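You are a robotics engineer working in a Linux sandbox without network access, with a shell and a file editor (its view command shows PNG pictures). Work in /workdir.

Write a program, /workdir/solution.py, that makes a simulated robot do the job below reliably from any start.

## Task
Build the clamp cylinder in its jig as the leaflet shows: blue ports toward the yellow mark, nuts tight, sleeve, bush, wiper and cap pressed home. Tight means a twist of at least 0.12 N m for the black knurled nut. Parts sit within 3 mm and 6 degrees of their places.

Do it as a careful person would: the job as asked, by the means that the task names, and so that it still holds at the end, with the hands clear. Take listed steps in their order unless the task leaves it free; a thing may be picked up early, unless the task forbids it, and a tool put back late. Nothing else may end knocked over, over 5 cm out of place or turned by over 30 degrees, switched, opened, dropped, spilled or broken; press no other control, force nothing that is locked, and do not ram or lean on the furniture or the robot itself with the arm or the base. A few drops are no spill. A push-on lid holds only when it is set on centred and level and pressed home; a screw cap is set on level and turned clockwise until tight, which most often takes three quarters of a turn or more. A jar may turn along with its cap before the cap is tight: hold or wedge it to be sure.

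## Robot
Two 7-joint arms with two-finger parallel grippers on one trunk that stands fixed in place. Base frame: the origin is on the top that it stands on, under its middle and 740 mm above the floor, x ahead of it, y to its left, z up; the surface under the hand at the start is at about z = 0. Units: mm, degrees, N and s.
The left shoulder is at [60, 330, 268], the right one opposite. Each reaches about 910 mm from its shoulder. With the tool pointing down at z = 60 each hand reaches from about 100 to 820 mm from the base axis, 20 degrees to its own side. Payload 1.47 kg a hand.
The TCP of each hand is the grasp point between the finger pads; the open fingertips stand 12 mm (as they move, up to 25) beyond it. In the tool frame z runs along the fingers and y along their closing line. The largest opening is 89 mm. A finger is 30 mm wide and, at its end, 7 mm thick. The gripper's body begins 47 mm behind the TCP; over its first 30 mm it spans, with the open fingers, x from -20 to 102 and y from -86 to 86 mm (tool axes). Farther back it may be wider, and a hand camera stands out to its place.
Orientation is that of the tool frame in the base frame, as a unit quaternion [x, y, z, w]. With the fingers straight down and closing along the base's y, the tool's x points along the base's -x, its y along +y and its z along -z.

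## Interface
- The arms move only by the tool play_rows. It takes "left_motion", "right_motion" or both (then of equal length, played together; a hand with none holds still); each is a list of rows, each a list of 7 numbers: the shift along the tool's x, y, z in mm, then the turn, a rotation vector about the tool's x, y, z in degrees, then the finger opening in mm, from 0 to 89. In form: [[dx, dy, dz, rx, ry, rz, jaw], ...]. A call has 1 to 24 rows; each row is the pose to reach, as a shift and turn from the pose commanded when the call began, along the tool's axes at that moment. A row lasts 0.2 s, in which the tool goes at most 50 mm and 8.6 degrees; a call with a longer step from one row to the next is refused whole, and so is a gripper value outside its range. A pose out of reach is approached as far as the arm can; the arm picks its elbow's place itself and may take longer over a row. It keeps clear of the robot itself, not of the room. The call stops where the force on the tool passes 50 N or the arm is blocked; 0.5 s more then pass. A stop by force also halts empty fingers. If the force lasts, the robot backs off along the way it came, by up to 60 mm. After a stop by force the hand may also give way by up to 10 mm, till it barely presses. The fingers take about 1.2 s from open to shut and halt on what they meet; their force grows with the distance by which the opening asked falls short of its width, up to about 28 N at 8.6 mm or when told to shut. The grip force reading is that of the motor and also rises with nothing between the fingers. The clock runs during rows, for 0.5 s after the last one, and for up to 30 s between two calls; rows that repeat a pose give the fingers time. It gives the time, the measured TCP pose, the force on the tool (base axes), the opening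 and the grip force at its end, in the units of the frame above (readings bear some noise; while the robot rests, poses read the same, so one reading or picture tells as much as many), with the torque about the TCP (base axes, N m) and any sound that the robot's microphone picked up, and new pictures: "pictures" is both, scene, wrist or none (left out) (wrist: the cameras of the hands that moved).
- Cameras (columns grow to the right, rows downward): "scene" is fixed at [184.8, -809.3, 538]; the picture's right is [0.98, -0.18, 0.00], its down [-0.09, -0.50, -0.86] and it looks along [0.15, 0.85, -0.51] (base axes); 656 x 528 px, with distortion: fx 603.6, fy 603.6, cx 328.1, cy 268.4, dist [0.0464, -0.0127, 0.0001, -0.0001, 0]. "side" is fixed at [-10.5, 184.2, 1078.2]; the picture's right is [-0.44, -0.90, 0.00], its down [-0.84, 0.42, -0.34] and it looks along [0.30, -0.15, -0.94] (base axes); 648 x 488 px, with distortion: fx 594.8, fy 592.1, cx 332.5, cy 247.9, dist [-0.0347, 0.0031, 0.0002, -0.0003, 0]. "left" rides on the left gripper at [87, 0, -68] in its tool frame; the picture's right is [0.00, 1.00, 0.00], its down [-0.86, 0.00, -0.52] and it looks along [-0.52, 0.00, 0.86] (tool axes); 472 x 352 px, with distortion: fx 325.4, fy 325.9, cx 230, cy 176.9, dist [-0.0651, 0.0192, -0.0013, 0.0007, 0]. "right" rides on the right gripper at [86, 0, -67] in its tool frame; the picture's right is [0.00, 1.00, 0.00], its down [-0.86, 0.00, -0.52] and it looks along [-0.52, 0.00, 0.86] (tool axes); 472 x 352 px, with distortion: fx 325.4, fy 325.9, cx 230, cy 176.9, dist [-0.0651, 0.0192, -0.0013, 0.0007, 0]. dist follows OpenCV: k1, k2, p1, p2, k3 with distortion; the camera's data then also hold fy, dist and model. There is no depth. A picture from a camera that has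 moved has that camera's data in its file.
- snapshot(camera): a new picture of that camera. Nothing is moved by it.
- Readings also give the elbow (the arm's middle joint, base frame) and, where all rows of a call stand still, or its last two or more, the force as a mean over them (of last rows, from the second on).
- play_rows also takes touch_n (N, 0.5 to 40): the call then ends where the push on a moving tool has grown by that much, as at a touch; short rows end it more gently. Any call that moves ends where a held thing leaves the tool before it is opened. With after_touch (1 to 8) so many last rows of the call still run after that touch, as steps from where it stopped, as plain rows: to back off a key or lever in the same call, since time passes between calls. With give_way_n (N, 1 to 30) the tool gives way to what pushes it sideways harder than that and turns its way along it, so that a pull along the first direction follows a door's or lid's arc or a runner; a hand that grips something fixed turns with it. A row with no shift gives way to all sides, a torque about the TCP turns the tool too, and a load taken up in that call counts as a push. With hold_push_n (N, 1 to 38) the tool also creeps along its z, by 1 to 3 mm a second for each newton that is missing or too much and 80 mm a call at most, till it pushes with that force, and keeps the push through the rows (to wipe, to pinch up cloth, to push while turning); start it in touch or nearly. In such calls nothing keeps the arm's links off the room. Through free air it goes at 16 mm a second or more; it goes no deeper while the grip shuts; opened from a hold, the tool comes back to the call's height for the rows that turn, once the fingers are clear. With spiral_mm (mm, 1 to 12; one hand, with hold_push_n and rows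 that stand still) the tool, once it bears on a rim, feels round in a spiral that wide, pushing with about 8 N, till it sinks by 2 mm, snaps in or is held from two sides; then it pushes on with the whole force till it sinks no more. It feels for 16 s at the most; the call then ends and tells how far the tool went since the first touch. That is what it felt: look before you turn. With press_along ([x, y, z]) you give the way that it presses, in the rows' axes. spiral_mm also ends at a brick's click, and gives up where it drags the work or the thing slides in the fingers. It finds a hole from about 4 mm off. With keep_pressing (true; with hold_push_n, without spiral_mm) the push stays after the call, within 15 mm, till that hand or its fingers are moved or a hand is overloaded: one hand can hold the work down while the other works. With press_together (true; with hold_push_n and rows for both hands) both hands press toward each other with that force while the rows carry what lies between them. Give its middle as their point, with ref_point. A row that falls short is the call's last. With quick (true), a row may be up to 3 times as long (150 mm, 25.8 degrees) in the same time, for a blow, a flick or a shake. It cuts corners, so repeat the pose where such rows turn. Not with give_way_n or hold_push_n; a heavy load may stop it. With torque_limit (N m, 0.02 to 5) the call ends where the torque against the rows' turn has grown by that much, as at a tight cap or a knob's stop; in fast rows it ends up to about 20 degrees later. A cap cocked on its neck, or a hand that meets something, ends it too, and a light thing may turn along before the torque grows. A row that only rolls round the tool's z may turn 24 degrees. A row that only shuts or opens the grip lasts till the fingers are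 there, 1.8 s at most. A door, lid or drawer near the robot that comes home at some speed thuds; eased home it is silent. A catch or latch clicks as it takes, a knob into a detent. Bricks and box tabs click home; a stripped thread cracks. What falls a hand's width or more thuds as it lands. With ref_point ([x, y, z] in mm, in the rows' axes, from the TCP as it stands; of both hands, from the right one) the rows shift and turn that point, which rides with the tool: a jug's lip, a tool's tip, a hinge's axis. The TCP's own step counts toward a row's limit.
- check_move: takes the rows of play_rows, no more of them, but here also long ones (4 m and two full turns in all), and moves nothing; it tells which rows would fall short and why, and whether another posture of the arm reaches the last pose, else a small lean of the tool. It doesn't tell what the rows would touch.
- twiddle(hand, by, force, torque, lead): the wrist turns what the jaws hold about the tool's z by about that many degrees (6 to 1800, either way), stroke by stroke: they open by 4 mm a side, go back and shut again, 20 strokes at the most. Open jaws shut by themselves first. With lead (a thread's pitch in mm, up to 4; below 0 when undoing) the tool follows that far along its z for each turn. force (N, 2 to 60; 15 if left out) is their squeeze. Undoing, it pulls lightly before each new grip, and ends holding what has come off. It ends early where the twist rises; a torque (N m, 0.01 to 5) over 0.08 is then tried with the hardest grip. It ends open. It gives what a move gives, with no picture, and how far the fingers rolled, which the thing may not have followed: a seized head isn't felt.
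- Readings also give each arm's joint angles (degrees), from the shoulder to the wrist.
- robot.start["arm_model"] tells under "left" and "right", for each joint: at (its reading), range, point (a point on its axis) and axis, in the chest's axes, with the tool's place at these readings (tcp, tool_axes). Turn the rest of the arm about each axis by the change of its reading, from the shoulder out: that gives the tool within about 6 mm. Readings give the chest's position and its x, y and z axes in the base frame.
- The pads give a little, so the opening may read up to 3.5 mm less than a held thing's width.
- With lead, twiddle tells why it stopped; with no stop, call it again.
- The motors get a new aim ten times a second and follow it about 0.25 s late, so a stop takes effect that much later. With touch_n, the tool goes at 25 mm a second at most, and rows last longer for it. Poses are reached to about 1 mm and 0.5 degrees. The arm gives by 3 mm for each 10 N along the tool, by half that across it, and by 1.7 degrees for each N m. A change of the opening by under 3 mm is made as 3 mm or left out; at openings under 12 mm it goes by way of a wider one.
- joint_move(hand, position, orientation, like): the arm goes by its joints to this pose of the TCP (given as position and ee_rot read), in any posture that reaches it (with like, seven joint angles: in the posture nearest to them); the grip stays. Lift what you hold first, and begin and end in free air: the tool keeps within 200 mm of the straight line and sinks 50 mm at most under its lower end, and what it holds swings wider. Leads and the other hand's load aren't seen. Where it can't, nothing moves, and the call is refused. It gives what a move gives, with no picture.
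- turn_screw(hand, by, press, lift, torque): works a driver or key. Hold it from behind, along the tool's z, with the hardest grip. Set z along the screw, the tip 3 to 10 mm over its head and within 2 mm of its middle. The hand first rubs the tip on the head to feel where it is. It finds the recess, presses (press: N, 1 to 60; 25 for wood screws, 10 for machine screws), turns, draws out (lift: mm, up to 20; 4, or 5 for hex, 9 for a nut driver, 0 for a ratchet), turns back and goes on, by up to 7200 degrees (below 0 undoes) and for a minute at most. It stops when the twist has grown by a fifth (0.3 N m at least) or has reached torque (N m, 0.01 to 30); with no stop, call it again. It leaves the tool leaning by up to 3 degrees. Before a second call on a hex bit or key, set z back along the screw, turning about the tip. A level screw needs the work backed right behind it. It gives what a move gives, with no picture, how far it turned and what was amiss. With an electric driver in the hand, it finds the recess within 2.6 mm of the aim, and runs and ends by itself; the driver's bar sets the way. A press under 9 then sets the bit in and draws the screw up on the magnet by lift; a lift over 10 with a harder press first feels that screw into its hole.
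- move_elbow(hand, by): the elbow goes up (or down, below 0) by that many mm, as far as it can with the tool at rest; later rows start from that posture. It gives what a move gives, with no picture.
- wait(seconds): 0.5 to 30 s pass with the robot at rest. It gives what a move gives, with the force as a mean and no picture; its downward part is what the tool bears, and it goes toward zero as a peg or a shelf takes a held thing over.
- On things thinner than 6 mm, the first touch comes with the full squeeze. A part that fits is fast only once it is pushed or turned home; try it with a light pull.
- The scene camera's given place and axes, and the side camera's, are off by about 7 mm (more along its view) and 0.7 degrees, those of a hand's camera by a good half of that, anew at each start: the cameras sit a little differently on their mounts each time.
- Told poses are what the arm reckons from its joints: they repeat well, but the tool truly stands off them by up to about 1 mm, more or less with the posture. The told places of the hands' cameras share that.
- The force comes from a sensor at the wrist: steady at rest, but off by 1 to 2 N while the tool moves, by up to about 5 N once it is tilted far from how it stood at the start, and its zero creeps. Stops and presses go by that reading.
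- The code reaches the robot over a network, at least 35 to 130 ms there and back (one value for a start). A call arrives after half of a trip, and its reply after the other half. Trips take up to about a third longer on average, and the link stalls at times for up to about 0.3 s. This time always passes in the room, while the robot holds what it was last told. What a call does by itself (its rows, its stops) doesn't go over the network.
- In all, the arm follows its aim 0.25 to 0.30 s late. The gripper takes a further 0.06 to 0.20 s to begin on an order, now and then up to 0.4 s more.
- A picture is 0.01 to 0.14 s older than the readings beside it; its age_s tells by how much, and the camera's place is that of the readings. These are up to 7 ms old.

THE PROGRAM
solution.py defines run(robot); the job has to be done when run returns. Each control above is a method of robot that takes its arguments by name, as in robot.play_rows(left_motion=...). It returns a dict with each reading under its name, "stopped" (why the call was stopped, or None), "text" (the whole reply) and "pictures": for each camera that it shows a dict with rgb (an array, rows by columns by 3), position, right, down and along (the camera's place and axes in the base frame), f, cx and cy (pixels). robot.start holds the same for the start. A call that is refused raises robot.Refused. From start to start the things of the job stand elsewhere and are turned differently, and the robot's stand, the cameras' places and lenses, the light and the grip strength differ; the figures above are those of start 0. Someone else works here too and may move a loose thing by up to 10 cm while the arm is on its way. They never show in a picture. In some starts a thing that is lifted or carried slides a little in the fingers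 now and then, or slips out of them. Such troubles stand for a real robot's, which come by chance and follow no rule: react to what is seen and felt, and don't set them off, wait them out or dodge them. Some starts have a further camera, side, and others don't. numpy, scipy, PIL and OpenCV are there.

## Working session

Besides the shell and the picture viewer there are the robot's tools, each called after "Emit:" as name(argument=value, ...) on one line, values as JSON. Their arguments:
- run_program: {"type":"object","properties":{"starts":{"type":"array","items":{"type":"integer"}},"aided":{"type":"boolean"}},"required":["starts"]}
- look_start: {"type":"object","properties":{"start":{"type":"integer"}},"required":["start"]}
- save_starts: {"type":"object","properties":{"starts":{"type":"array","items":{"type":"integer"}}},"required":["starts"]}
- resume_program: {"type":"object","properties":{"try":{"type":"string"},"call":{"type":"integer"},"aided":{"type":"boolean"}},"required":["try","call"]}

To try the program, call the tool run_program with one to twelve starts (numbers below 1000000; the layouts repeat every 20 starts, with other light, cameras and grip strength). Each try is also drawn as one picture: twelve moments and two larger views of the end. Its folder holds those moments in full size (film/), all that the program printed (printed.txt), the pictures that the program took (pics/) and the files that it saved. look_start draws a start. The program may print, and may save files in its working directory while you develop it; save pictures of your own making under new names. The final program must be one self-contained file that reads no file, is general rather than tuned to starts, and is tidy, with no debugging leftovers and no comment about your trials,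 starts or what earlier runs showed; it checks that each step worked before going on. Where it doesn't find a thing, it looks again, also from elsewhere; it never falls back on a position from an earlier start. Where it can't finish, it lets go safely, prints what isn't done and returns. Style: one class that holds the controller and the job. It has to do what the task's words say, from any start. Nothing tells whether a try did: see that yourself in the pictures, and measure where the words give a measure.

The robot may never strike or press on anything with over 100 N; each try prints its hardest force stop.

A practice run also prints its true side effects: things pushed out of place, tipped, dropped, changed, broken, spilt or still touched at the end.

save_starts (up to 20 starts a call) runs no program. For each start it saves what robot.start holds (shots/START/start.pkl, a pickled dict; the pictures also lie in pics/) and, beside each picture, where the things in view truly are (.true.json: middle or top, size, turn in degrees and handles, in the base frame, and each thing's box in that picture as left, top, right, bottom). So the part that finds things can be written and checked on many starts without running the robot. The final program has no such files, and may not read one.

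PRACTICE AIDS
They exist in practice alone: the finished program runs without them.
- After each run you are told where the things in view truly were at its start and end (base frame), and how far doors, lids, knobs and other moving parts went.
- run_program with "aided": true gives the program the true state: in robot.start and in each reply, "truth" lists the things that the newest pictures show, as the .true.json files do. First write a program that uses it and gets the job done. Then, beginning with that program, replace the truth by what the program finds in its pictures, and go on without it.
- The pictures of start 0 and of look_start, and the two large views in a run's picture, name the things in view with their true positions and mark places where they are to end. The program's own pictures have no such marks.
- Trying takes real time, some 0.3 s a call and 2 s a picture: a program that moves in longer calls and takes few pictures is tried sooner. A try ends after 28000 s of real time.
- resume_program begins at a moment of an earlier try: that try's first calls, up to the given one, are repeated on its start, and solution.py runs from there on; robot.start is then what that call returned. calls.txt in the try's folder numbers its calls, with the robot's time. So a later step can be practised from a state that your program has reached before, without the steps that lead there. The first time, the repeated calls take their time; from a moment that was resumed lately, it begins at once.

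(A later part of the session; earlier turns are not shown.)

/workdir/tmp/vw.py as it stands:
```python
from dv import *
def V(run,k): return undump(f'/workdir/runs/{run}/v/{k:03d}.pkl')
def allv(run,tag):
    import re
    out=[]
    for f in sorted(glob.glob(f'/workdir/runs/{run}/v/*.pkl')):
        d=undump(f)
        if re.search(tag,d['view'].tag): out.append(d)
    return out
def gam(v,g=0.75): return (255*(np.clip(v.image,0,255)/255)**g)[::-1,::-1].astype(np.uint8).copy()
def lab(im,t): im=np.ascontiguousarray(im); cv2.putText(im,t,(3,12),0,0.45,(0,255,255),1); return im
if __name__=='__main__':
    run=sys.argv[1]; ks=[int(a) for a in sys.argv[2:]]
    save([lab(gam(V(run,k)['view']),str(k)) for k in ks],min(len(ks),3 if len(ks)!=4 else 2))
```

Emit:
run_program(starts=[76,77,61,62,63,64,65,66,67,68,69,72], aided=true)

```text
start 76: the program ran to its end; ended at 1599 s after 827 calls; force stops 0; side effects: none; picture: runs/059_start76/film.png
truly, at the start (base frame, mm): end cover middle [345.0, 29.0, 59.0], turned 146.0 degrees; piston rod middle [451.0, 28.0, 64.0], turned 172.0 degrees; black gasket middle [397.0, 276.0, 28.0], turned -68.0 degrees; black gasket middle [428.0, 198.0, 28.0], turned -68.0 degrees; blue piston seal middle [313.0, 243.0, 29.0], turned -68.0 degrees; white guide ring middle [344.0, 165.0, 29.0], turned -68.0 degrees; dark piston plate middle [480.0, 309.0, 29.0], turned -68.0 degrees; cylinder barrel middle [529.0, -95.0, 28.0], turned -33.0 degrees; rod cover middle [242.0, -193.0, 14.0], turned -94.0 degrees; brass cushion sleeve middle [257.0, -432.0, 7.0], turned -45.0 degrees; bronze rod bush middle [397.0, -540.0, 12.0], turned 140.0 degrees; green wiper ring middle [400.0, -417.0, 30.0], turned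 -91.0 degrees; red thread cap middle [504.0, -274.0, 9.0], turned -58.0 degrees; black knurled nut middle [381.0, -230.0, 8.0], turned -159.0 degrees; black knurled nut middle [308.0, -311.0, 26.0], turned -1.0 degrees; black knurled nut middle [244.0, -96.0, 8.0], turned -142.0 degrees
truly, at the end (base frame, mm): end cover middle [400.0, -100.0, 69.0], turned -90.0 degrees; piston rod middle [400.0, -100.0, 91.0], turned 121.0 degrees; black gasket middle [400.0, -100.0, 92.0], turned -171.0 degrees; black gasket middle [400.0, -100.0, 32.0], turned -170.0 degrees; blue piston seal middle [400.0, -100.0, 47.0], turned -117.0 degrees; white guide ring middle [400.0, -99.0, 53.0], turned -108.0 degrees; dark piston plate middle [400.0, -100.0, 59.0], turned -156.0 degrees; cylinder barrel middle [400.0, -100.0, 62.0], turned -63.0 degrees; rod cover middle [400.0, -100.0, 98.0], turned -90.0 degrees; brass cushion sleeve middle [400.0, -100.0, 70.0], turned 146.0 degrees; bronze rod bush middle [400.0, -100.0, 111.0], turned -148.0 degrees; green wiper ring middle [400.0, -100.0, 127.0], turned -55.0 degrees; red thread cap middle [400.0, -100.0, 151.0], turned -56.0 degrees; black knurled nut middle [378.0, -78.0, 122.0], turned 79.0 degrees; black knurled nut middle [422.0, -122.0, 122.0], turned -90.0 degrees; black knurled nut middle [422.0, -78.0, 122.0], turned 93.0 degrees
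The cylinder is built.
DONE t 1599.1

start 77: the program ran to its end; ended at 1709 s after 953 calls; force stops 0; side effects: none; picture: runs/059_start77/film.png
truly, at the start (base frame, mm): end cover middle [344.0, 361.0, 59.0], turned 43.0 degrees; piston rod middle [481.0, 411.0, 64.0], turned -92.0 degrees; black gasket middle [291.0, 588.0, 28.0], turned -111.0 degrees; black gasket middle [262.0, 510.0, 28.0], turned -111.0 degrees; blue piston seal middle [207.0, 620.0, 29.0], turned -111.0 degrees; white guide ring middle [178.0, 541.0, 29.0], turned -111.0 degrees; dark piston plate middle [376.0, 557.0, 29.0], turned -111.0 degrees; cylinder barrel middle [429.0, -168.0, 28.0], turned -96.0 degrees; rod cover middle [430.0, -55.0, 14.0], turned -2.0 degrees; brass cushion sleeve middle [323.0, -192.0, 7.0], turned 149.0 degrees; bronze rod bush middle [174.0, 272.0, 12.0], turned -105.0 degrees; green wiper ring middle [320.0, -90.0, 30.0], turned -90.0 degrees; red thread cap middle [244.0, -197.0, 9.0], turned -141.0 degrees; black knurled nut middle [459.0, 283.0, 8.0], turned 107.0 degrees; black knurled nut middle [211.0, -83.0, 8.0], turned 37.0 degrees; black knurled nut middle [194.0, -123.0, 8.0], turned -46.0 degrees
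truly, at the end (base frame, mm): end cover middle [350.0, 200.0, 69.0], turned -91.0 degrees; piston rod middle [350.0, 200.0, 91.0], turned -107.0 degrees; black gasket middle [350.0, 200.0, 92.0], turned -100.0 degrees; black gasket middle [350.0, 200.0, 32.0], turned -99.0 degrees; blue piston seal middle [350.0, 200.0, 47.0], turned -113.0 degrees; dark piston plate middle [350.0, 201.0, 59.0], turned -109.0 degrees; cylinder barrel middle [350.0, 200.0, 62.0], turned -36.0 degrees; rod cover middle [351.0, 200.0, 98.0], turned -91.0 degrees; brass cushion sleeve middle [350.0, 200.0, 70.0], turned -128.0 degrees; bronze rod bush middle [351.0, 200.0, 111.0], turned -60.0 degrees; green wiper ring middle [351.0, 200.0, 127.0], turned -77.0 degrees; red thread cap middle [350.0, 200.0, 150.0], turned 119.0 degrees; black knurled nut middle [328.0, 178.0, 122.0], turned -106.0 degrees; black knurled nut middle [328.0, 222.0, 122.0], turned 11.0 degrees; black knurled nut middle [372.0, 222.0, 122.0], turned 4.0 degrees; black knurled nut middle [372.0, 178.0, 122.0], turned -128.0 degrees
The cylinder is built.
DONE t 1709.1

start 61: the program ran to its end; ended at 1848 s after 1032 calls; force stops 0; side effects: none; picture: runs/059_start61/film.png
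truly, at the start (base frame, mm): end cover middle [521.0, 584.0, 59.0], turned 168.0 degrees; piston rod middle [271.0, 592.0, 64.0], turned -178.0 degrees; black gasket middle [354.0, 465.0, 28.0], turned -98.0 degrees; black gasket middle [341.0, 382.0, 28.0], turned -98.0 degrees; blue piston seal middle [265.0, 478.0, 29.0], turned -98.0 degrees; white guide ring middle [252.0, 395.0, 29.0], turned -98.0 degrees; dark piston plate middle [443.0, 452.0, 29.0], turned -98.0 degrees; cylinder barrel middle [462.0, 28.0, 28.0], turned -179.0 degrees; rod cover middle [165.0, 241.0, 14.0], turned -71.0 degrees; brass cushion sleeve middle [199.0, 32.0, 7.0], turned 118.0 degrees; bronze rod bush middle [315.0, -200.0, 12.0], turned -9.0 degrees; green wiper ring middle [362.0, -77.0, 30.0], turned -88.0 degrees; red thread cap middle [405.0, 84.0, 9.0], turned 41.0 degrees; black knurled nut middle [251.0, 226.0, 8.0], turned -59.0 degrees; black knurled nut middle [281.0, 49.0, 26.0], turned 28.0 degrees; black knurled nut middle [232.0, -79.0, 7.0], turned 101.0 degrees
truly, at the end (base frame, mm): end cover middle [350.0, 200.0, 69.0], turned -91.0 degrees; piston rod middle [350.0, 200.0, 91.0], turned 135.0 degrees; black gasket middle [350.0, 200.0, 32.0], turned -46.0 degrees; black gasket middle [351.0, 200.0, 92.0], turned -116.0 degrees; blue piston seal middle [350.0, 200.0, 47.0], turned -113.0 degrees; white guide ring middle [350.0, 200.0, 53.0], turned -163.0 degrees; dark piston plate middle [351.0, 200.0, 59.0], turned -95.0 degrees; cylinder barrel middle [350.0, 200.0, 62.0], turned -134.0 degrees; rod cover middle [350.0, 200.0, 98.0], turned -91.0 degrees; brass cushion sleeve middle [350.0, 200.0, 70.0], turned 136.0 degrees; bronze rod bush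 middle [350.0, 200.0, 111.0], turned 9.0 degrees; green wiper ring middle [350.0, 200.0, 127.0], turned -76.0 degrees; red thread cap middle [350.0, 200.0, 150.0], turned 55.0 degrees; black knurled nut middle [372.0, 222.0, 122.0], turned -13.0 degrees; black knurled nut middle [328.0, 178.0, 122.0], turned -107.0 degrees; black knurled nut middle [328.0, 222.0, 122.0], turned -19.0 degrees
The cylinder is built.
DONE t 1847.5

start 62: the program ran to its end; ended at 2050 s after 1291 calls; force stops 0; side effects: none; picture: runs/059_start62/film.png
truly, at the start (base frame, mm): end cover middle [244.0, -1.0, 59.0], turned 107.0 degrees; piston rod middle [620.0, 104.0, 13.0], turned 72.0 degrees; black gasket middle [417.0, 242.0, 28.0], turned -95.0 degrees; black gasket middle [410.0, 159.0, 28.0], turned -95.0 degrees; blue piston seal middle [327.0, 250.0, 29.0], turned -95.0 degrees; white guide ring middle [320.0, 167.0, 29.0], turned -95.0 degrees; dark piston plate middle [507.0, 234.0, 29.0], turned -95.0 degrees; cylinder barrel middle [371.0, -211.0, 28.0], turned 54.0 degrees; rod cover middle [512.0, -530.0, 14.0], turned -112.0 degrees; brass cushion sleeve middle [218.0, -254.0, 7.0], turned 168.0 degrees; bronze rod bush middle [196.0, -347.0, 12.0], turned 170.0 degrees; green wiper ring middle [370.0, -390.0, 30.0], turned -90.0 degrees; red thread cap middle [393.0, -109.0, 19.0], turned 90.0 degrees; black knurled nut middle [250.0, -317.0, 7.0], turned 144.0 degrees; black knurled nut middle [298.0, -192.0, 8.0], turned 34.0 degrees; black knurled nut middle [259.0, -152.0, 8.0], turned -161.0 degrees
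truly, at the end (base frame, mm): end cover middle [400.0, -100.0, 69.0], turned -90.0 degrees; piston rod middle [400.0, -100.0, 91.0], turned 13.0 degrees; black gasket middle [400.0, -100.0, 92.0], turned 171.0 degrees; black gasket middle [400.0, -100.0, 32.0], turned 170.0 degrees; blue piston seal middle [400.0, -100.0, 47.0], turned -104.0 degrees; white guide ring middle [400.0, -100.0, 53.0], turned -101.0 degrees; dark piston plate middle [400.0, -100.0, 59.0], turned -161.0 degrees; cylinder barrel middle [400.0, -100.0, 62.0], turned 38.0 degrees; rod cover middle [400.0, -100.0, 98.0], turned -91.0 degrees; brass cushion sleeve middle [400.0, -100.0, 70.0], turned -160.0 degrees; bronze rod bush middle [400.0, -100.0, 111.0], turned 162.0 degrees; green wiper ring middle [400.0, -100.0, 127.0], turned -49.0 degrees; red thread cap middle [400.0, -100.0, 150.0], turned 59.0 degrees; black knurled nut middle [378.0, -122.0, 122.0], turned 117.0 degrees; black knurled nut middle [422.0, -78.0, 122.0], turned 17.0 degrees; black knurled nut middle [378.0, -78.0, 122.0], turned 57.0 degrees
The cylinder is built.
DONE t 2049.5

start 63: the program ran to its end; ended at 1969 s after 1091 calls; force stops 0; side effects: none; picture: runs/059_start63/film.png
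truly, at the start (base frame, mm): end cover middle [265.0, 307.0, 59.0], turned 163.0 degrees; piston rod middle [106.0, 130.0, 64.0], turned 35.0 degrees; black gasket middle [270.0, 549.0, 28.0], turned -103.0 degrees; black gasket middle [250.0, 467.0, 28.0], turned -103.0 degrees; blue piston seal middle [182.0, 570.0, 29.0], turned -103.0 degrees; white guide ring middle [163.0, 488.0, 29.0], turned -103.0 degrees; dark piston plate middle [357.0, 528.0, 29.0], turned -103.0 degrees; cylinder barrel middle [362.0, 105.0, 28.0], turned -149.0 degrees; rod cover middle [369.0, 1.0, 14.0], turned -55.0 degrees; brass cushion sleeve middle [178.0, 42.0, 7.0], turned 173.0 degrees; bronze rod bush middle [7.0, -221.0, 12.0], turned -45.0 degrees; green wiper ring middle [216.0, -138.0, 30.0], turned -89.0 degrees; red thread cap middle [87.0, -236.0, 9.0], turned -99.0 degrees; black knurled nut middle [374.0, 191.0, 8.0], turned -97.0 degrees; black knurled nut middle [411.0, -108.0, 8.0], turned -85.0 degrees; black knurled nut middle [290.0, 36.0, 8.0], turned -3.0 degrees
truly, at the end (base frame, mm): end cover middle [250.0, 150.0, 69.0], turned -90.0 degrees; piston rod middle [250.0, 150.0, 91.0], turned 62.0 degrees; black gasket middle [251.0, 150.0, 92.0], turned -89.0 degrees; black gasket middle [250.0, 150.0, 32.0], turned -89.0 degrees; blue piston seal middle [250.0, 150.0, 47.0], turned -81.0 degrees; dark piston plate middle [250.0, 150.0, 59.0], turned -110.0 degrees; cylinder barrel middle [250.0, 150.0, 62.0], turned -121.0 degrees; rod cover middle [250.0, 150.0, 98.0], turned -91.0 degrees; brass cushion sleeve middle [250.0, 150.0, 70.0], turned 168.0 degrees; bronze rod bush middle [250.0, 150.0, 111.0], turned -165.0 degrees; green wiper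 ring middle [437.0, 229.0, 12.0], turned 17.0 degrees; red thread cap middle [87.0, -236.0, 9.0], turned -99.0 degrees; black knurled nut middle [228.0, 128.0, 122.0], turned -107.0 degrees; black knurled nut middle [272.0, 172.0, 122.0], turned 48.0 degrees; black knurled nut middle [272.0, 128.0, 122.0], turned -97.0 degrees; black knurled nut middle [228.0, 172.0, 122.0], turned 57.0 degrees
Stopped: the wiper could not be put in. Not done: wiper, cap.
DONE t 1969.3

start 64: the program ran to its end; ended at 1956 s after 1091 calls; force stops 0; side effects: none; picture: runs/059_start64/film.png
truly, at the start (base frame, mm): end cover middle [551.0, -102.0, 59.0], turned 100.0 degrees; piston rod middle [352.0, 404.0, 64.0], turned -87.0 degrees; black gasket middle [297.0, 263.0, 28.0], turned -111.0 degrees; black gasket middle [268.0, 185.0, 28.0], turned -111.0 degrees; blue piston seal middle [213.0, 295.0, 29.0], turned -111.0 degrees; white guide ring middle [184.0, 216.0, 29.0], turned -111.0 degrees; dark piston plate middle [382.0, 232.0, 29.0], turned -111.0 degrees; cylinder barrel middle [532.0, 13.0, 28.0], turned 85.0 degrees; rod cover middle [438.0, -333.0, 14.0], turned 111.0 degrees; brass cushion sleeve middle [298.0, -72.0, 7.0], turned -70.0 degrees; bronze rod bush middle [460.0, -217.0, 12.0], turned -97.0 degrees; green wiper ring middle [271.0, -268.0, 30.0], turned -74.0 degrees; red thread cap middle [304.0, -217.0, 9.0], turned 25.0 degrees; black knurled nut middle [132.0, -174.0, 10.0], turned -166.0 degrees; black knurled nut middle [473.0, 38.0, 7.0], turned 14.0 degrees; black knurled nut middle [261.0, -173.0, 26.0], turned 6.0 degrees
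truly, at the end (base frame, mm): end cover middle [400.0, 0.0, 69.0], turned -90.0 degrees; piston rod middle [400.0, 0.0, 91.0], turned -109.0 degrees; black gasket middle [400.0, 0.0, 92.0], turned -111.0 degrees; black gasket middle [400.0, 1.0, 32.0], turned -102.0 degrees; blue piston seal middle [400.0, 1.0, 47.0], turned 128.0 degrees; white guide ring middle [399.0, 0.0, 53.0], turned 158.0 degrees; dark piston plate middle [400.0, 1.0, 59.0], turned -102.0 degrees; cylinder barrel middle [400.0, 0.0, 62.0], turned 127.0 degrees; rod cover middle [400.0, 0.0, 98.0], turned -91.0 degrees; brass cushion sleeve middle [400.0, 0.0, 70.0], turned -93.0 degrees; bronze rod bush middle [400.0, 0.0, 111.0], turned -65.0 degrees; green wiper ring middle [400.0, 0.0, 127.0], turned -154.0 degrees; red thread cap middle [400.0, 0.0, 150.0], turned -35.0 degrees; black knurled nut middle [378.0, 22.0, 122.0], turned 125.0 degrees; black knurled nut middle [422.0, -22.0, 122.0], turned -55.0 degrees; black knurled nut middle [422.0, 22.0, 122.0], turned -14.0 degrees
In doubt: the gasket was not seen in its place.
The cylinder is built.
DONE t 1956.3

start 65: the program ran to its end; ended at 1722 s after 948 calls; force stops 0; side effects: none; picture: runs/059_start65/film.png
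truly, at the start (base frame, mm): end cover middle [526.0, 271.0, 59.0], turned -13.0 degrees; piston rod middle [359.0, 232.0, 64.0], turned -166.0 degrees; black gasket middle [301.0, 472.0, 28.0], turned -105.0 degrees; black gasket middle [279.0, 391.0, 28.0], turned -105.0 degrees; blue piston seal middle [215.0, 496.0, 29.0], turned -105.0 degrees; white guide ring middle [192.0, 415.0, 29.0], turned -105.0 degrees; dark piston plate middle [388.0, 448.0, 29.0], turned -105.0 degrees; cylinder barrel middle [546.0, 29.0, 28.0], turned 17.0 degrees; rod cover middle [545.0, 120.0, 14.0], turned 3.0 degrees; brass cushion sleeve middle [229.0, -185.0, 7.0], turned -179.0 degrees; bronze rod bush middle [434.0, 225.0, 12.0], turned 30.0 degrees; green wiper ring middle [412.0, -209.0, 30.0], turned -116.0 degrees; red thread cap middle [342.0, -331.0, 9.0], turned -52.0 degrees; black knurled nut middle [211.0, 90.0, 8.0], turned 91.0 degrees; black knurled nut middle [304.0, -190.0, 8.0], turned 128.0 degrees; black knurled nut middle [409.0, 107.0, 18.0], turned -37.0 degrees
truly, at the end (base frame, mm): end cover middle [400.0, 100.0, 69.0], turned -90.0 degrees; piston rod middle [401.0, 100.0, 91.0], turned -157.0 degrees; black gasket middle [400.0, 100.0, 92.0], turned -91.0 degrees; black gasket middle [400.0, 100.0, 32.0], turned -90.0 degrees; blue piston seal middle [401.0, 100.0, 47.0], turned -114.0 degrees; white guide ring middle [401.0, 100.0, 53.0], turned -119.0 degrees; cylinder barrel middle [400.0, 100.0, 62.0], turned 47.0 degrees; rod cover middle [401.0, 100.0, 98.0], turned -91.0 degrees; brass cushion sleeve middle [401.0, 100.0, 70.0], turned 174.0 degrees; bronze rod bush middle [401.0, 100.0, 111.0], turned 0.0 degrees; green wiper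 ring middle [401.0, 100.0, 127.0], turned -109.0 degrees; red thread cap middle [401.0, 100.0, 150.0], turned 6.0 degrees; black knurled nut middle [422.0, 78.0, 122.0], turned -156.0 degrees; black knurled nut middle [378.0, 122.0, 122.0], turned -155.0 degrees; black knurled nut middle [378.0, 78.0, 122.0], turned -106.0 degrees; black knurled nut middle [422.0, 122.0, 122.0], turned 33.0 degrees
The cylinder is built.
DONE t 1721.7

start 66: the program ran to its end; ended at 1445 s after 814 calls; force stops 0; side effects: none; picture: runs/059_start66/film.png
truly, at the start (base frame, mm): end cover middle [164.0, 218.0, 59.0], turned -68.0 degrees; piston rod middle [492.0, 441.0, 64.0], turned -39.0 degrees; black gasket middle [310.0, 648.0, 28.0], turned -77.0 degrees; black gasket middle [330.0, 566.0, 28.0], turned -77.0 degrees; blue piston seal middle [223.0, 627.0, 29.0], turned -77.0 degrees; white guide ring middle [242.0, 545.0, 29.0], turned -77.0 degrees; dark piston plate middle [398.0, 668.0, 29.0], turned -77.0 degrees; cylinder barrel middle [370.0, 145.0, 28.0], turned -52.0 degrees; rod cover middle [240.0, -170.0, 14.0], turned -18.0 degrees; brass cushion sleeve middle [520.0, 112.0, 7.0], turned -42.0 degrees; bronze rod bush middle [110.0, -84.0, 12.0], turned -2.0 degrees; green wiper ring middle [394.0, -55.0, 30.0], turned -92.0 degrees; red thread cap middle [495.0, -51.0, 9.0], turned 148.0 degrees; black knurled nut middle [320.0, -8.0, 26.0], turned 172.0 degrees; black knurled nut middle [528.0, 192.0, 8.0], turned -131.0 degrees; black knurled nut middle [213.0, 126.0, 8.0], turned -107.0 degrees
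truly, at the end (base frame, mm): end cover middle [350.0, 250.0, 69.0], turned -90.0 degrees; piston rod middle [350.0, 250.0, 91.0], turned -61.0 degrees; black gasket middle [350.0, 251.0, 92.0], turned -93.0 degrees; black gasket middle [350.0, 250.0, 32.0], turned -90.0 degrees; blue piston seal middle [350.0, 250.0, 47.0], turned -115.0 degrees; dark piston plate middle [350.0, 250.0, 59.0], turned -108.0 degrees; cylinder barrel middle [350.0, 250.0, 62.0], turned -22.0 degrees; rod cover middle [350.0, 250.0, 98.0], turned -90.0 degrees; brass cushion sleeve middle [350.0, 250.0, 70.0], turned 33.0 degrees; bronze rod bush middle [350.0, 250.0, 111.0], turned 41.0 degrees; green wiper ring middle [350.0, 250.0, 127.0], turned -62.0 degrees; red thread cap middle [350.0, 250.0, 150.0], turned 178.0 degrees; black knurled nut middle [328.0, 228.0, 122.0], turned -98.0 degrees; black knurled nut middle [372.0, 272.0, 122.0], turned 15.0 degrees; black knurled nut middle [372.0, 228.0, 122.0], turned -89.0 degrees; black knurled nut middle [328.0, 272.0, 122.0], turned 12.0 degrees
The cylinder is built.
DONE t 1444.5

start 67: the program ran to its end; ended at 1403 s after 798 calls; force stops 0; side effects: none; picture: runs/059_start67/film.png
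truly, at the start (base frame, mm): end cover middle [433.0, 387.0, 59.0], turned 167.0 degrees; piston rod middle [492.0, 255.0, 64.0], turned 81.0 degrees; black gasket middle [381.0, 577.0, 28.0], turned -85.0 degrees; black gasket middle [388.0, 493.0, 28.0], turned -85.0 degrees; blue piston seal middle [291.0, 570.0, 29.0], turned -85.0 degrees; white guide ring middle [298.0, 486.0, 29.0], turned -85.0 degrees; dark piston plate middle [471.0, 584.0, 29.0], turned -85.0 degrees; cylinder barrel middle [537.0, 158.0, 28.0], turned -106.0 degrees; rod cover middle [462.0, 1.0, 14.0], turned 128.0 degrees; brass cushion sleeve middle [345.0, 323.0, 7.0], turned 46.0 degrees; bronze rod bush middle [196.0, 265.0, 12.0], turned 120.0 degrees; green wiper ring middle [295.0, -105.0, 30.0], turned -92.0 degrees; red thread cap middle [555.0, 26.0, 9.0], turned 9.0 degrees; black knurled nut middle [449.0, 142.0, 18.0], turned -36.0 degrees; black knurled nut middle [208.0, 75.0, 8.0], turned -38.0 degrees; black knurled nut middle [256.0, 109.0, 8.0], turned 134.0 degrees
truly, at the end (base frame, mm): end cover middle [400.0, 200.0, 69.0], turned -91.0 degrees; piston rod middle [400.0, 200.0, 91.0], turned 93.0 degrees; black gasket middle [400.0, 200.0, 92.0], turned -83.0 degrees; black gasket middle [400.0, 200.0, 32.0], turned -80.0 degrees; blue piston seal middle [401.0, 200.0, 47.0], turned -110.0 degrees; white guide ring middle [401.0, 200.0, 53.0], turned -126.0 degrees; dark piston plate middle [401.0, 200.0, 59.0], turned -109.0 degrees; cylinder barrel middle [400.0, 200.0, 62.0], turned -93.0 degrees; rod cover middle [400.0, 200.0, 98.0], turned -91.0 degrees; brass cushion sleeve middle [400.0, 200.0, 70.0], turned 41.0 degrees; bronze rod bush middle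 [400.0, 200.0, 111.0], turned 145.0 degrees; green wiper ring middle [400.0, 200.0, 127.0], turned -46.0 degrees; red thread cap middle [400.0, 200.0, 150.0], turned 23.0 degrees; black knurled nut middle [422.0, 222.0, 122.0], turned -2.0 degrees; black knurled nut middle [378.0, 178.0, 122.0], turned -97.0 degrees; black knurled nut middle [422.0, 178.0, 122.0], turned -92.0 degrees
The cylinder is built.
DONE t 1403.3

start 68: the program ran to its end; ended at 1707 s after 963 calls; force stops 0; side effects: none; picture: runs/059_start68/film.png
truly, at the start (base frame, mm): end cover middle [471.0, 239.0, 59.0], turned 144.0 degrees; piston rod middle [220.0, 259.0, 64.0], turned 169.0 degrees; black gasket middle [249.0, 527.0, 28.0], turned -88.0 degrees; black gasket middle [252.0, 443.0, 28.0], turned -88.0 degrees; blue piston seal middle [159.0, 524.0, 29.0], turned -88.0 degrees; white guide ring middle [162.0, 440.0, 29.0], turned -88.0 degrees; dark piston plate middle [339.0, 530.0, 29.0], turned -88.0 degrees; cylinder barrel middle [202.0, 152.0, 28.0], turned -57.0 degrees; rod cover middle [478.0, -105.0, 14.0], turned 85.0 degrees; brass cushion sleeve middle [528.0, -174.0, 7.0], turned 50.0 degrees; bronze rod bush middle [435.0, 28.0, 12.0], turned 33.0 degrees; green wiper ring middle [281.0, -143.0, 30.0], turned -99.0 degrees; red thread cap middle [383.0, -72.0, 9.0], turned -172.0 degrees; black knurled nut middle [357.0, 152.0, 17.0], turned -165.0 degrees; black knurled nut middle [286.0, -29.0, 26.0], turned -80.0 degrees; black knurled nut middle [345.0, 45.0, 8.0], turned -33.0 degrees
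truly, at the end (base frame, mm): end cover middle [350.0, 150.0, 69.0], turned -90.0 degrees; piston rod middle [350.0, 150.0, 91.0], turned 130.0 degrees; black gasket middle [351.0, 151.0, 92.0], turned -96.0 degrees; black gasket middle [350.0, 150.0, 32.0], turned -88.0 degrees; blue piston seal middle [350.0, 150.0, 47.0], turned -156.0 degrees; white guide ring middle [350.0, 150.0, 53.0], turned -96.0 degrees; dark piston plate middle [351.0, 150.0, 59.0], turned -117.0 degrees; cylinder barrel middle [350.0, 150.0, 62.0], turned 54.0 degrees; rod cover middle [350.0, 150.0, 98.0], turned -91.0 degrees; brass cushion sleeve middle [350.0, 150.0, 70.0], turned 119.0 degrees; bronze rod bush middle [350.0, 150.0, 111.0], turned 42.0 degrees; green wiper ring middle [350.0, 150.0, 127.0], turned -77.0 degrees; red thread cap middle [350.0, 150.0, 151.0], turned -156.0 degrees; black knurled nut middle [372.0, 172.0, 122.0], turned -129.0 degrees; black knurled nut middle [328.0, 172.0, 122.0], turned 11.0 degrees; black knurled nut middle [372.0, 128.0, 122.0], turned -112.0 degrees
The cylinder is built.
DONE t 1706.9

start 69: the program ran to its end; ended at 1521 s after 855 calls; force stops 0; side effects: none; picture: runs/059_start69/film.png
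truly, at the start (base frame, mm): end cover middle [311.0, 322.0, 59.0], turned -113.0 degrees; piston rod middle [136.0, 540.0, 64.0], turned -166.0 degrees; black gasket middle [416.0, 531.0, 28.0], turned -102.0 degrees; black gasket middle [397.0, 449.0, 28.0], turned -102.0 degrees; blue piston seal middle [328.0, 550.0, 29.0], turned -102.0 degrees; white guide ring middle [310.0, 468.0, 29.0], turned -102.0 degrees; dark piston plate middle [503.0, 512.0, 29.0], turned -102.0 degrees; cylinder barrel middle [480.0, 236.0, 28.0], turned -56.0 degrees; rod cover middle [468.0, 24.0, 14.0], turned 5.0 degrees; brass cushion sleeve middle [290.0, 40.0, 10.0], turned 68.0 degrees; bronze rod bush middle [393.0, -203.0, 12.0], turned 15.0 degrees; green wiper ring middle [210.0, -46.0, 30.0], turned -112.0 degrees; red thread cap middle [523.0, -156.0, 9.0], turned -42.0 degrees; black knurled nut middle [484.0, 121.0, 8.0], turned -89.0 degrees; black knurled nut middle [343.0, 83.0, 18.0], turned -27.0 degrees; black knurled nut middle [170.0, 143.0, 8.0], turned 72.0 degrees
truly, at the end (base frame, mm): end cover middle [350.0, 150.0, 69.0], turned -90.0 degrees; piston rod middle [350.0, 151.0, 91.0], turned 70.0 degrees; black gasket middle [350.0, 151.0, 92.0], turned -80.0 degrees; black gasket middle [350.0, 151.0, 32.0], turned -83.0 degrees; blue piston seal middle [350.0, 150.0, 47.0], turned -109.0 degrees; white guide ring middle [350.0, 150.0, 53.0], turned -112.0 degrees; dark piston plate middle [350.0, 151.0, 59.0], turned -109.0 degrees; cylinder barrel middle [350.0, 150.0, 62.0], turned -37.0 degrees; rod cover middle [350.0, 151.0, 98.0], turned -90.0 degrees; brass cushion sleeve middle [350.0, 151.0, 70.0], turned 177.0 degrees; bronze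 rod bush middle [350.0, 151.0, 111.0], turned 46.0 degrees; green wiper ring middle [350.0, 151.0, 127.0], turned -58.0 degrees; red thread cap middle [350.0, 151.0, 150.0], turned 32.0 degrees; black knurled nut middle [328.0, 128.0, 122.0], turned -98.0 degrees; black knurled nut middle [372.0, 128.0, 122.0], turned -99.0 degrees; black knurled nut middle [372.0, 172.0, 122.0], turned 16.0 degrees
The cylinder is built.
DONE t 1520.9

start 72: the program ran to its end; ended at 1773 s after 971 calls; force stops 0; side effects: none; picture: runs/059_start72/film.png
truly, at the start (base frame, mm): end cover middle [253.0, -153.0, 59.0], turned 19.0 degrees; piston rod middle [349.0, -71.0, 64.0], turned -113.0 degrees; black gasket middle [246.0, 173.0, 28.0], turned -67.0 degrees; black gasket middle [279.0, 95.0, 28.0], turned -67.0 degrees; blue piston seal middle [163.0, 138.0, 29.0], turned -67.0 degrees; white guide ring middle [196.0, 60.0, 29.0], turned -67.0 degrees; dark piston plate middle [329.0, 208.0, 29.0], turned -67.0 degrees; cylinder barrel middle [200.0, -408.0, 28.0], turned 99.0 degrees; rod cover middle [462.0, -374.0, 14.0], turned -114.0 degrees; brass cushion sleeve middle [232.0, -572.0, 7.0], turned 67.0 degrees; bronze rod bush middle [243.0, -227.0, 12.0], turned -144.0 degrees; green wiper ring middle [370.0, -490.0, 30.0], turned -90.0 degrees; red thread cap middle [394.0, -199.0, 19.0], turned 79.0 degrees; black knurled nut middle [480.0, -202.0, 8.0], turned 125.0 degrees; black knurled nut middle [284.0, -622.0, 8.0], turned 126.0 degrees; black knurled nut middle [379.0, -396.0, 26.0], turned 175.0 degrees
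truly, at the end (base frame, mm): end cover middle [400.0, -200.0, 69.0], turned -90.0 degrees; piston rod middle [400.0, -200.0, 91.0], turned -161.0 degrees; black gasket middle [400.0, -199.0, 92.0], turned -80.0 degrees; black gasket middle [400.0, -200.0, 32.0], turned -101.0 degrees; blue piston seal middle [401.0, -199.0, 47.0], turned 165.0 degrees; white guide ring middle [401.0, -200.0, 53.0], turned -114.0 degrees; dark piston plate middle [401.0, -200.0, 59.0], turned -100.0 degrees; cylinder barrel middle [400.0, -200.0, 62.0], turned 159.0 degrees; rod cover middle [400.0, -199.0, 98.0], turned -90.0 degrees; brass cushion sleeve middle [400.0, -200.0, 70.0], turned 130.0 degrees; bronze rod bush middle [400.0, -199.0, 111.0], turned 163.0 degrees; green wiper ring middle [400.0, -199.0, 127.0], turned -1.0 degrees; red thread cap middle [400.0, -200.0, 150.0], turned 96.0 degrees; black knurled nut middle [422.0, -178.0, 122.0], turned 3.0 degrees; black knurled nut middle [378.0, -222.0, 122.0], turned -62.0 degrees; black knurled nut middle [378.0, -178.0, 122.0], turned 72.0 degrees
The cylinder is built.
DONE t 1772.9
```

```bash
cd /workdir; awk '/^CP wiper/{p=1} p' runs/059_start63/log.txt | sed -E 's/^ +//; s/ +/ /g; s/ T \[[^]]*\]//' | grep -v -E "^look|^orient|^choose_grasp\(|^fetch" | cut -c1-160 | head -70
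```

```text
CP wiper call 896 t 1693.2
choose_grasp -> grasp(left yaw105 lean0 aside0 d3.5 o35 c0.1) cpu3.7
pick(wiper@[ 215.7 -138.9 30.2] z[0.0, -0.0, 1.0], grasp(left yaw105 lean0 aside0 d3.5 o35 c0.1)) t1693
measure True wiper@[ 215.2 -138.2 30. ] z[0.0, 0.0, 1.0] m0.82 n45 err [-0.8 -0.2 -0. ]
measure True wiper@[ 215.6 -138.1 30.5] z[0.0, -0.0, 1.0] m0.61 n57 err [-0.4 -0.1 0.5]
feel->True to [ 215.6 -138.1 53.2] t 1711.4 [ 215.2 -138.6 53. ] e [-0.4 -0.5 -0.2] F [0.2, -0.5, 0.4] w 35.3 
pick -> True cpu0.2
insert(wiper) t1715
SLIDE wiper w 22.4 22.4 [0. 0. 0.] [0. 0. 0.]
feel->False to [250.7 149.3 159.7] t 1724.4 [250.3 148.9 165.2] e [ 0.2 -0.3 1.1] F [-0.4, 0.5, 2.7] w 22.4 
feel->False to [249.7 150.2 159.7] t 1728.1 [250.7 150.2 164.5] e [0.2 0. 0.8] F [-0.2, 0.1, 2.8] w 22.4 
feel->False to [251.6 148.4 159.7] t 1731.6 [251.4 147.9 166.3] e [ 0.1 -0.1 0.9] F [-0.1, 0.4, 2.8] w 22.4 
feel->False to [249.8 148.4 159.7] t 1737.1 [249.7 148.6 165.6] e [ 0.1 -0.1 1. ] F [0.1, 0.8, 3.0] w 22.4 
feel->False to [251.5 150.1 159.7] t 1742.5 [251.1 150.2 165.2] e [ 0. -0.1 1. ] F [-0.7, 0.4, 2.8] w 22.4 
feel->False to [248.8 151.1 159.7] t 1746.1 [249.7 150.8 164.9] e [-0.1 0.1 1.2] F [1.1, -1.4, 3.1] w 22.4 
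feel->False to [252.5 147.4 159.7] t 1749.7 [251.8 148.2 166. ] e [-0. -0. 1.] F [-2.4, 2.6, 3.4] w 22.4 
feel->False to [248.7 149.3 159.7] t 1753.4 [249.4 149.2 165.4] e [-0.1 0.6 0.7] F [1.0, -0.2, 2.5] w 22.4 
feel->False to [252.6 149.3 159.7] t 1757.0 [252. 149.5 166. ] e [-0.2 -0. 0.9] F [-0.2, 0.1, 3.0] w 22.4 
feel->False to [250.7 151.2 159.7] t 1760.8 [250.3 150.7 164.9] e [-0.2 0.1 1. ] F [1.4, -2.0, 2.0] w 22.4 
feel->False to [250.7 147.3 159.7] t 1764.3 [250.9 148.1 166.1] e [0. 0.1 0.9] F [-0.2, 0.4, 2.8] w 22.4 
feel->False to [249. 147.6 159.7] t 1768.0 [249.4 147.4 166.2] e [-0.1 -0.4 1.1] F [1.3, 2.4, 3.3] w 22.4 
feel->False to [252.4 151. 159.7] t 1771.8 [251.7 150.3 165.7] e [0.3 0.1 1. ] F [-1.7, -1.3, 2.9] w 22.4 
feel->False to [248. 152. 159.7] t 1777.4 [248.9 152. 166. ] e [0.1 0.2 1. ] F [2.2, -2.6, 2.7] w 22.4 
feel->True to [253.4 146.6 185.7] t 1780.4 [253.1 147. 186.1] e [-0.3 0.4 0.4] F [0.6, -0.1, 0.6] w 22.4 
put_aside() t1780
feel->True to [ 340.2 -140.4 25.2] t 1788.7 [ 340.5 -140.7 27.3] e [ 0.3 -0.3 2.1] F [0.8, 0.2, 3.1] w 22.4 
choose_grasp -> grasp(right yaw210 lean0 aside0 d3.0 o35 c0.1) cpu0.8
pick(wiper@[ 340.3 -140.3 4. ] z[0.0, -0.0, 1.0], grasp(right yaw210 lean0 aside0 d3.0 o35 c0.1)) t1792
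measure True wiper@[ 340.9 -139.8 4. ] z[0.0, 0.0, 1.0] m0.90 n44 err [-0.1 0.2 0. ]
measure True wiper@[ 340. -140.2 3.9] z[-0.0, 0.0, 1.0] m0.72 n55 err [-1. -0.2 -0.1]
feel->True to [ 340. -140.2 27.1] t 1807.0 [ 340.9 -139.7 27.5] e [0.9 0.5 0.4] F [0.3, -0.6, -0.1] w 35.0 
pick -> True cpu0.2
insert(wiper) t1811
LOST 1815.3 play_rows stopped in row 1 (right hand): the held thing left the tool; the commanded pose is now the measured one wiper [251. 150.3 203.5] 11.8 snap
sits(wiper, wiper@[250.1 149.5 127. ] z[0.0, 0.0, 1.0]) t1815
HEARD 1816.7 thud
SIGHT wiper v 89 m0.00 t0 [-0.3 -0.1 0. ] true [ 186.9 79.5 -115. ] 90 -> None
search([250.1 149.5 127. ], fn, [view0,view1,view2,view3]) t1827
add_parts([view90], [[ -9.9 -110.5],[510.1 409.5]], [view0,view1,view2,view3], 0.90) t1830
add_parts([view90,view91], [[ -9.9 -110.5],[510.1 409.5]], [view0,view1,view2,view3], 0.90) t1832
add_parts([view90,view91,view92], [[ -69.9 -110.5],[450.1 409.5]], [view0,view1,view2,view3], 0.90) t1834
add_parts([view90,view91,view92,view93], [[ 120.1 -110.4],[640.1 409.6]], [view0,view1,view2,view3], 0.90) t1837
add_parts([view91,view92,view93,view94], [[-70. 89.5],[450. 609.5]], [view0,view1,view2,view3], 0.90) t1844
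add_parts([view92,view93,view94,view95], [[ -69.8 -310.5],[450.2 209.5]], [view0,view1,view2,view3], 0.90) t1849
add_parts([view93,view94,view95,view96], [[ 120.2 -310.4],[640.2 209.6]], [view0,view1,view2,view3], 0.90) t1851
add_parts([view94,view95,view96,view97], [[120. 89.6],[640. 609.6]], [view0,view1,view2,view3], 0.90) t1855
add_parts([view95,view96,view97,view98], [[-259.9 -110.5],[260.1 409.5]], [view0,view1,view2,view3], 0.90) t1859
add_parts([view96,view97,view98,view99], [[ 310.1 -110.4],[830.1 409.6]], [view0,view1,view2,view3], 0.90) t1863
measure True wiper@[436.9 228.6 12.9] z[0.4, -0.91, -0.08] m0.23 n35 err [-0.1 -0.4 0.9]
sits -> False cpu5.3
move_aside(wiper@[436.9 228.6 12.9] z[0.4, -0.91, -0.08]) t1866
move_aside -> False cpu0.3
free_up(wiper@[436.9 228.6 12.9] z[0.4, -0.91, -0.08]) t1866
free_up -> False cpu0.0
is_still_there(wiper@[436.9 228.6 12.9] z[0.4, -0.91, -0.08]) t1866
measure True wiper@[437. 226.8 13.9] z[0.41, -0.88, 0.23] m0.57 n32 err [-0. -2.2 1.9]
is_still_there -> True cpu0.4
drag(wiper@[437. 226.8 13.9] z[0.41, -0.88, 0.23]) t1873
move_aside(wiper@[437. 226.8 13.9] z[0.41, -0.88, 0.23]) t1873
move_aside -> False cpu0.3
free_up(wiper@[437. 226.8 13.9] z[0.41, -0.88, 0.23]) t1873
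free_up -> False cpu0.0
is_still_there(wiper@[437. 226.8 13.9] z[0.41, -0.88, 0.23]) t1873
measure True wiper@[436.7 228.1 13. ] z[0.35, -0.94, 0.07] m0.39 n31 err [-0.3 -0.9 1. ]
is_still_there -> True cpu0.5
drag(wiper@[436.7 228.1 13. ] z[0.35, -0.94, 0.07]) t1881
move_aside(wiper@[436.7 228.1 13. ] z[0.35, -0.94, 0.07]) t1881
move_aside -> False cpu0.4
free_up(wiper@[436.7 228.1 13. ] z[0.35, -0.94, 0.07]) t1881
free_up -> False cpu0.0
```

```bash
cd /workdir && grep -n -E "SIGHT gasket" runs/059*/log.txt | sed -E 's/runs.059_//; s/log.txt:[0-9]+: +//' | cut -c1-130; grep -c LOST runs/059*/log.txt
```

```text
start61/SIGHT gasket v 36 m0.75 t1 [ 0.1  0.4 -0.4] true [0.5 0.5 0. ] 0 -> (False, 1)
start61/SIGHT gasket v 63 m0.60 t0 [ 2.   0.5 -0.8] true [2.5 1.5 0. ] 0 -> (False, 0)
start62/SIGHT gasket v 24 m0.65 t0 [ 0.7  0.5 -0.1] true [-0.3 -0.5  0. ] 0 -> (False, 0)
start62/SIGHT gasket v 47 m0.59 t0 [ 0.6  0.4 -0.1] true [-0.3 -0.5  0. ] 0 -> (False, 0)
start63/SIGHT gasket v 21 m0.66 t1 [-0.3 -0.2 -0.1] true [-0.1 -0.5  0. ] 0 -> (False, 1)
start63/SIGHT gasket v 52 m0.57 t1 [ 0.4  0.5 -0.1] true [0.9 0.5 0. ] 0 -> (False, 1)
start64/SIGHT gasket v 35 m0.63 t9 [-0.5 -1.2  3.5] true [-0.5 -1.6  4. ] 9 -> (False, 9)
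start64/SIGHT gasket v 36 m0.67 t1 [-0.3  1.3 -0.1] true [-0.5  1.4  0. ] 0 -> (False, 1)
start64/SIGHT gasket v 70 m0.33 t13 [0.9 1.8 5.2] true [-0.5 -5.6  7. ] 32 -> None
start65/SIGHT gasket v 24 m0.74 t12 [-1.3 -2.6  4.7] true [-0.7 -2.   5. ] 12 -> (False, 12)
start65/SIGHT gasket v 25 m0.63 t0 [ 0.1  0.4 -0. ] true [-0.7  1.   0. ] 0 -> (False, 0)
start65/SIGHT gasket v 51 m0.61 t0 [-1.1  0.2  0.2] true [-0.7  0.   0. ] 0 -> (False, 0)
start66/SIGHT gasket v 34 m0.65 t11 [0.1 2.5 5.1] true [-0.2  3.1  5. ] 11 -> (False, 11)
start66/SIGHT gasket v 35 m0.64 t1 [-0.2 -0.2 -0.4] true [-0.2  0.1  0. ] 0 -> (False, 1)
start66/SIGHT gasket v 58 m0.61 t1 [-0.5  0.2 -0.2] true [-0.2  0.1  0. ] 0 -> (False, 1)
start67/SIGHT gasket v 27 m0.66 t0 [-0.5 -0.3 -0.2] true [-0.9  0.3  0. ] 0 -> (False, 0)
start67/SIGHT gasket v 51 m0.58 t0 [-0.8  0.1  0.1] true [-0.9  0.3  0. ] 0 -> (False, 0)
start68/SIGHT gasket v 25 m0.63 t0 [-0.1 -0.2 -0. ] true [-0.6  0.6  0. ] 0 -> (False, 0)
start68/SIGHT gasket v 52 m0.63 t0 [ 0.9  1.  -0.3] true [1.4 1.6 0. ] 0 -> (False, 0)
start69/SIGHT gasket v 25 m0.69 t10 [ 0.4 -1.7  4.5] true [ 0.8 -1.9  4. ] 10 -> (False, 10)
start69/SIGHT gasket v 26 m0.64 t1 [ 0.5  1.  -0. ] true [0.8 0.1 0. ] 0 -> (False, 1)
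start69/SIGHT gasket v 49 m0.58 t1 [-0.8  0.5  0.2] true [-0.2  0.1  0. ] 0 -> (False, 1)
start72/SIGHT gasket v 26 m0.68 t1 [-0.  -0.2 -0.2] true [-0.4 -0.5  0. ] 0 -> (False, 1)
start72/SIGHT gasket v 54 m0.64 t1 [-0.2  0.4  0. ] true [-0.4  0.5  0. ] 0 -> (False, 1)
start76/SIGHT gasket v 22 m0.64 t1 [-0.2 -0.1  0. ] true [-0.6  0.5  0. ] 0 -> (False, 1)
start76/SIGHT gasket v 47 m0.63 t0 [ 0.8 -0.1  0.1] true [ 0.4 -0.5  0. ] 0 -> (False, 0)
start77/SIGHT gasket v 22 m0.53 t11 [-0.2  2.5  4.1] true [-0.5  2.2  5. ] 10 -> (False, 11)
start77/SIGHT gasket v 23 m0.66 t1 [-0.5 -0.3 -0.3] true [-0.5  0.2  0. ] 0 -> (False, 1)
start77/SIGHT gasket v 48 m0.57 t1 [-0.8 -1.1 -0.2] true [-0.5 -0.8  0. ] 0 -> (False, 1)
runs/059_start61/log.txt:1
runs/059_start62/log.txt:1
runs/059_start63/log.txt:1
runs/059_start64/log.txt:3
runs/059_start65/log.txt:0
runs/059_start66/log.txt:0
runs/059_start67/log.txt:0
runs/059_start68/log.txt:1
runs/059_start69/log.txt:1
runs/059_start72/log.txt:0
runs/059_start76/log.txt:0
runs/059_start77/log.txt:0
```

```bash
cd /workdir && awk '/^CP barrel/{p=1} /^CP nut/{p=0} p' runs/059_start64/log.txt | sed -E 's/^ +//; s/ +/ /g; s/ T \[[^]]*\]//' | grep -v -E "^orient|^choose_grasp\(|^fetch|add_parts" | cut -c1-150 | awk '/^CP gasket/{p=1} p' | awk '!/^look (7[3-9]|8[0-9]|9[0-2]) /' | head -60; cd tmp; python3 vw.py 059_start64 68 69 70; cp a.png b.png; python3 vw.py 059_start63 84 85 86 89 100 101
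```

```text
CP gasket call 431 t 654.6
choose_grasp -> grasp(right yaw165 lean0 aside0 d7.5 o64 c0.1) cpu1.0
pick(gasket@[297.9 263.5 28.2] z[-0.0, -0.0, 1.0], grasp(right yaw165 lean0 aside0 d7.5 o64 c0.1)) t655
look 66 right barrel[-0.5, 0.4, 62.0]t0
measure True gasket@[297.5 263.6 28.5] z[-0.0, 0.0, 1.0] m0.95 n103 err [0.5 0.6 0.5]
look 67 right barrel[-0.5, 0.4, 62.0]t0
measure True gasket@[297.9 263.6 28.7] z[-0.0, 0.0, 1.0] m0.96 n131 err [0.9 0.6 0.7]
feel->True to [297.9 263.6 46.3] t 673.0 [297.9 263.8 46.3] e [ 0. 0.2 -0. ] F [-0.1, 0.0, -0.6] w 63.6 
pick -> True cpu0.2
insert(gasket) t677
SLIDE gasket w 27.5 27.5 [0. 0. 0.] [0. 0. 0.]
LOST 685.5 play_rows stopped in row 4 (right hand): the held thing left the tool; the commanded pose is now the measured one gasket [400. -0.1 164.3] 
sits(gasket, gasket@[400.5 -0.4 92. ] z[0.0, 0.0, 1.0]) t686
look 68 right gasket[-0.5, -5.6, 99.0]t32 gasket[-0.5, 0.4, 32.0]t0
look 69 right gasket[-0.5, -5.6, 99.0]t32 gasket[-0.5, 0.4, 32.0]t0
look 70 right gasket[-0.5, -5.6, 99.0]t32 gasket[-0.5, 0.4, 32.0]t0
SIGHT gasket v 70 m0.33 t13 [0.9 1.8 5.2] true [-0.5 -5.6 7. ] 32 -> None
look_for(gasket@[400.5 -0.4 92. ] z[0.0, 0.0, 1.0]) t700
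search([400.5 -0.4 92. ], fn, [view0,view1,view2,view3]) t700
look 71 right gasket[-0.5, -5.6, 99.0]t32 gasket[-0.5, 0.4, 32.0]t0
look 72 right gasket[-0.5, -5.6, 99.0]t32 gasket[-0.5, 0.4, 32.0]t0
look 93 right gasket[-0.5, -5.6, 99.0]t32 gasket[-0.5, 0.4, 32.0]t0
look 94 left gasket[-0.5, -5.6, 99.0]t32 gasket[-0.5, 0.4, 32.0]t0
look 95 right gasket[-0.5, -5.6, 99.0]t32 gasket[-0.5, 0.4, 32.0]t0
look 96 left gasket[-0.5, -5.6, 99.0]t32 gasket[-0.5, 0.4, 32.0]t0
look 97 right gasket[-0.5, -5.6, 99.0]t32 gasket[-0.5, 0.4, 32.0]t0
look 98 left gasket[-0.5, -5.6, 99.0]t32 gasket[-0.5, 0.4, 32.0]t0
look 99 left gasket[-0.5, -5.6, 99.0]t32 gasket[-0.5, 0.4, 32.0]t0
look 100 right gasket[-0.5, -5.6, 99.0]t32 gasket[-0.5, 0.4, 32.0]t0
sits -> True cpu13.6
install(rod cover) t829
CP rod cover call 551 t 829.0
look 101 right gasket[-0.5, -5.6, 99.0]t32 gasket[-0.5, 0.4, 32.0]t0
measure True rod cover@[ 438.2 -333.3 14.7] z[0.0, 0.0, 1.0] m0.93 n190 err [ 0.2 -0.3 0.7]
choose_grasp -> grasp(right yaw111 lean0 aside0 d6.5 o70 c0.1) cpu1.1
pick(rod cover@[ 438.2 -333.3 14.7] z[0.0, 0.0, 1.0], grasp(right yaw111 lean0 aside0 d6.5 o70 c0.1)) t834
look 102 right gasket[-0.5, -5.6, 99.0]t32 gasket[-0.5, 0.4, 32.0]t0
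measure True rod cover@[ 438.3 -334. 14.6] z[0.0, -0.0, 1.0] m0.96 n244 err [ 0.3 -1. 0.6]
look 103 right gasket[-0.5, -5.6, 99.0]t32 gasket[-0.5, 0.4, 32.0]t0
measure True rod cover@[ 438.5 -334.1 14.7] z[0.0, -0.0, 1.0] m0.97 n309 err [ 0.5 -1.1 0.7]
feel->True to [ 438.5 -334.1 35.2] t 845.6 [ 438.5 -334.1 35.7] e [-0. 0. 0.5] F [-0.2, 0.5, -0.8] w 70.0 
look 104 right gasket[-0.5, -5.6, 99.0]t32 gasket[-0.5, 0.4, 32.0]t0
pick -> True cpu0.2
insert(rod cover) t849
look 105 right gasket[-0.5, -5.6, 99.0]t32 gasket[-0.5, 0.4, 32.0]t0 rod cov[-0.5, -0.6, 188.0]t0
SLIDE rod cover w 58.0 58.0 [0. 0. 0.] [0. 0. 0.]
feel->False to [400.3 0.2 117.6] t 865.7 [400.5 0.3 120.6] e [0.1 0.1 1. ] F [-0.7, -0.1, 1.0] w 58.0 
insert -> rod cover@[400.5 -0.4 98.5] z[0.0, 0.0, 1.0] cpu0.2
sits(rod cover, rod cover@[400.5 -0.4 98.5] z[0.0, 0.0, 1.0]) t869
look 106 right rod cov[-0.5, 0.4, 99.0]t0
SIGHT rod cover v 106 m0.63 t0 [-0.3 0.3 0.7] true [-0.5 0.4 0.5] 0 -> (False, 0)
sits -> True cpu0.2
install(nut) t874
```

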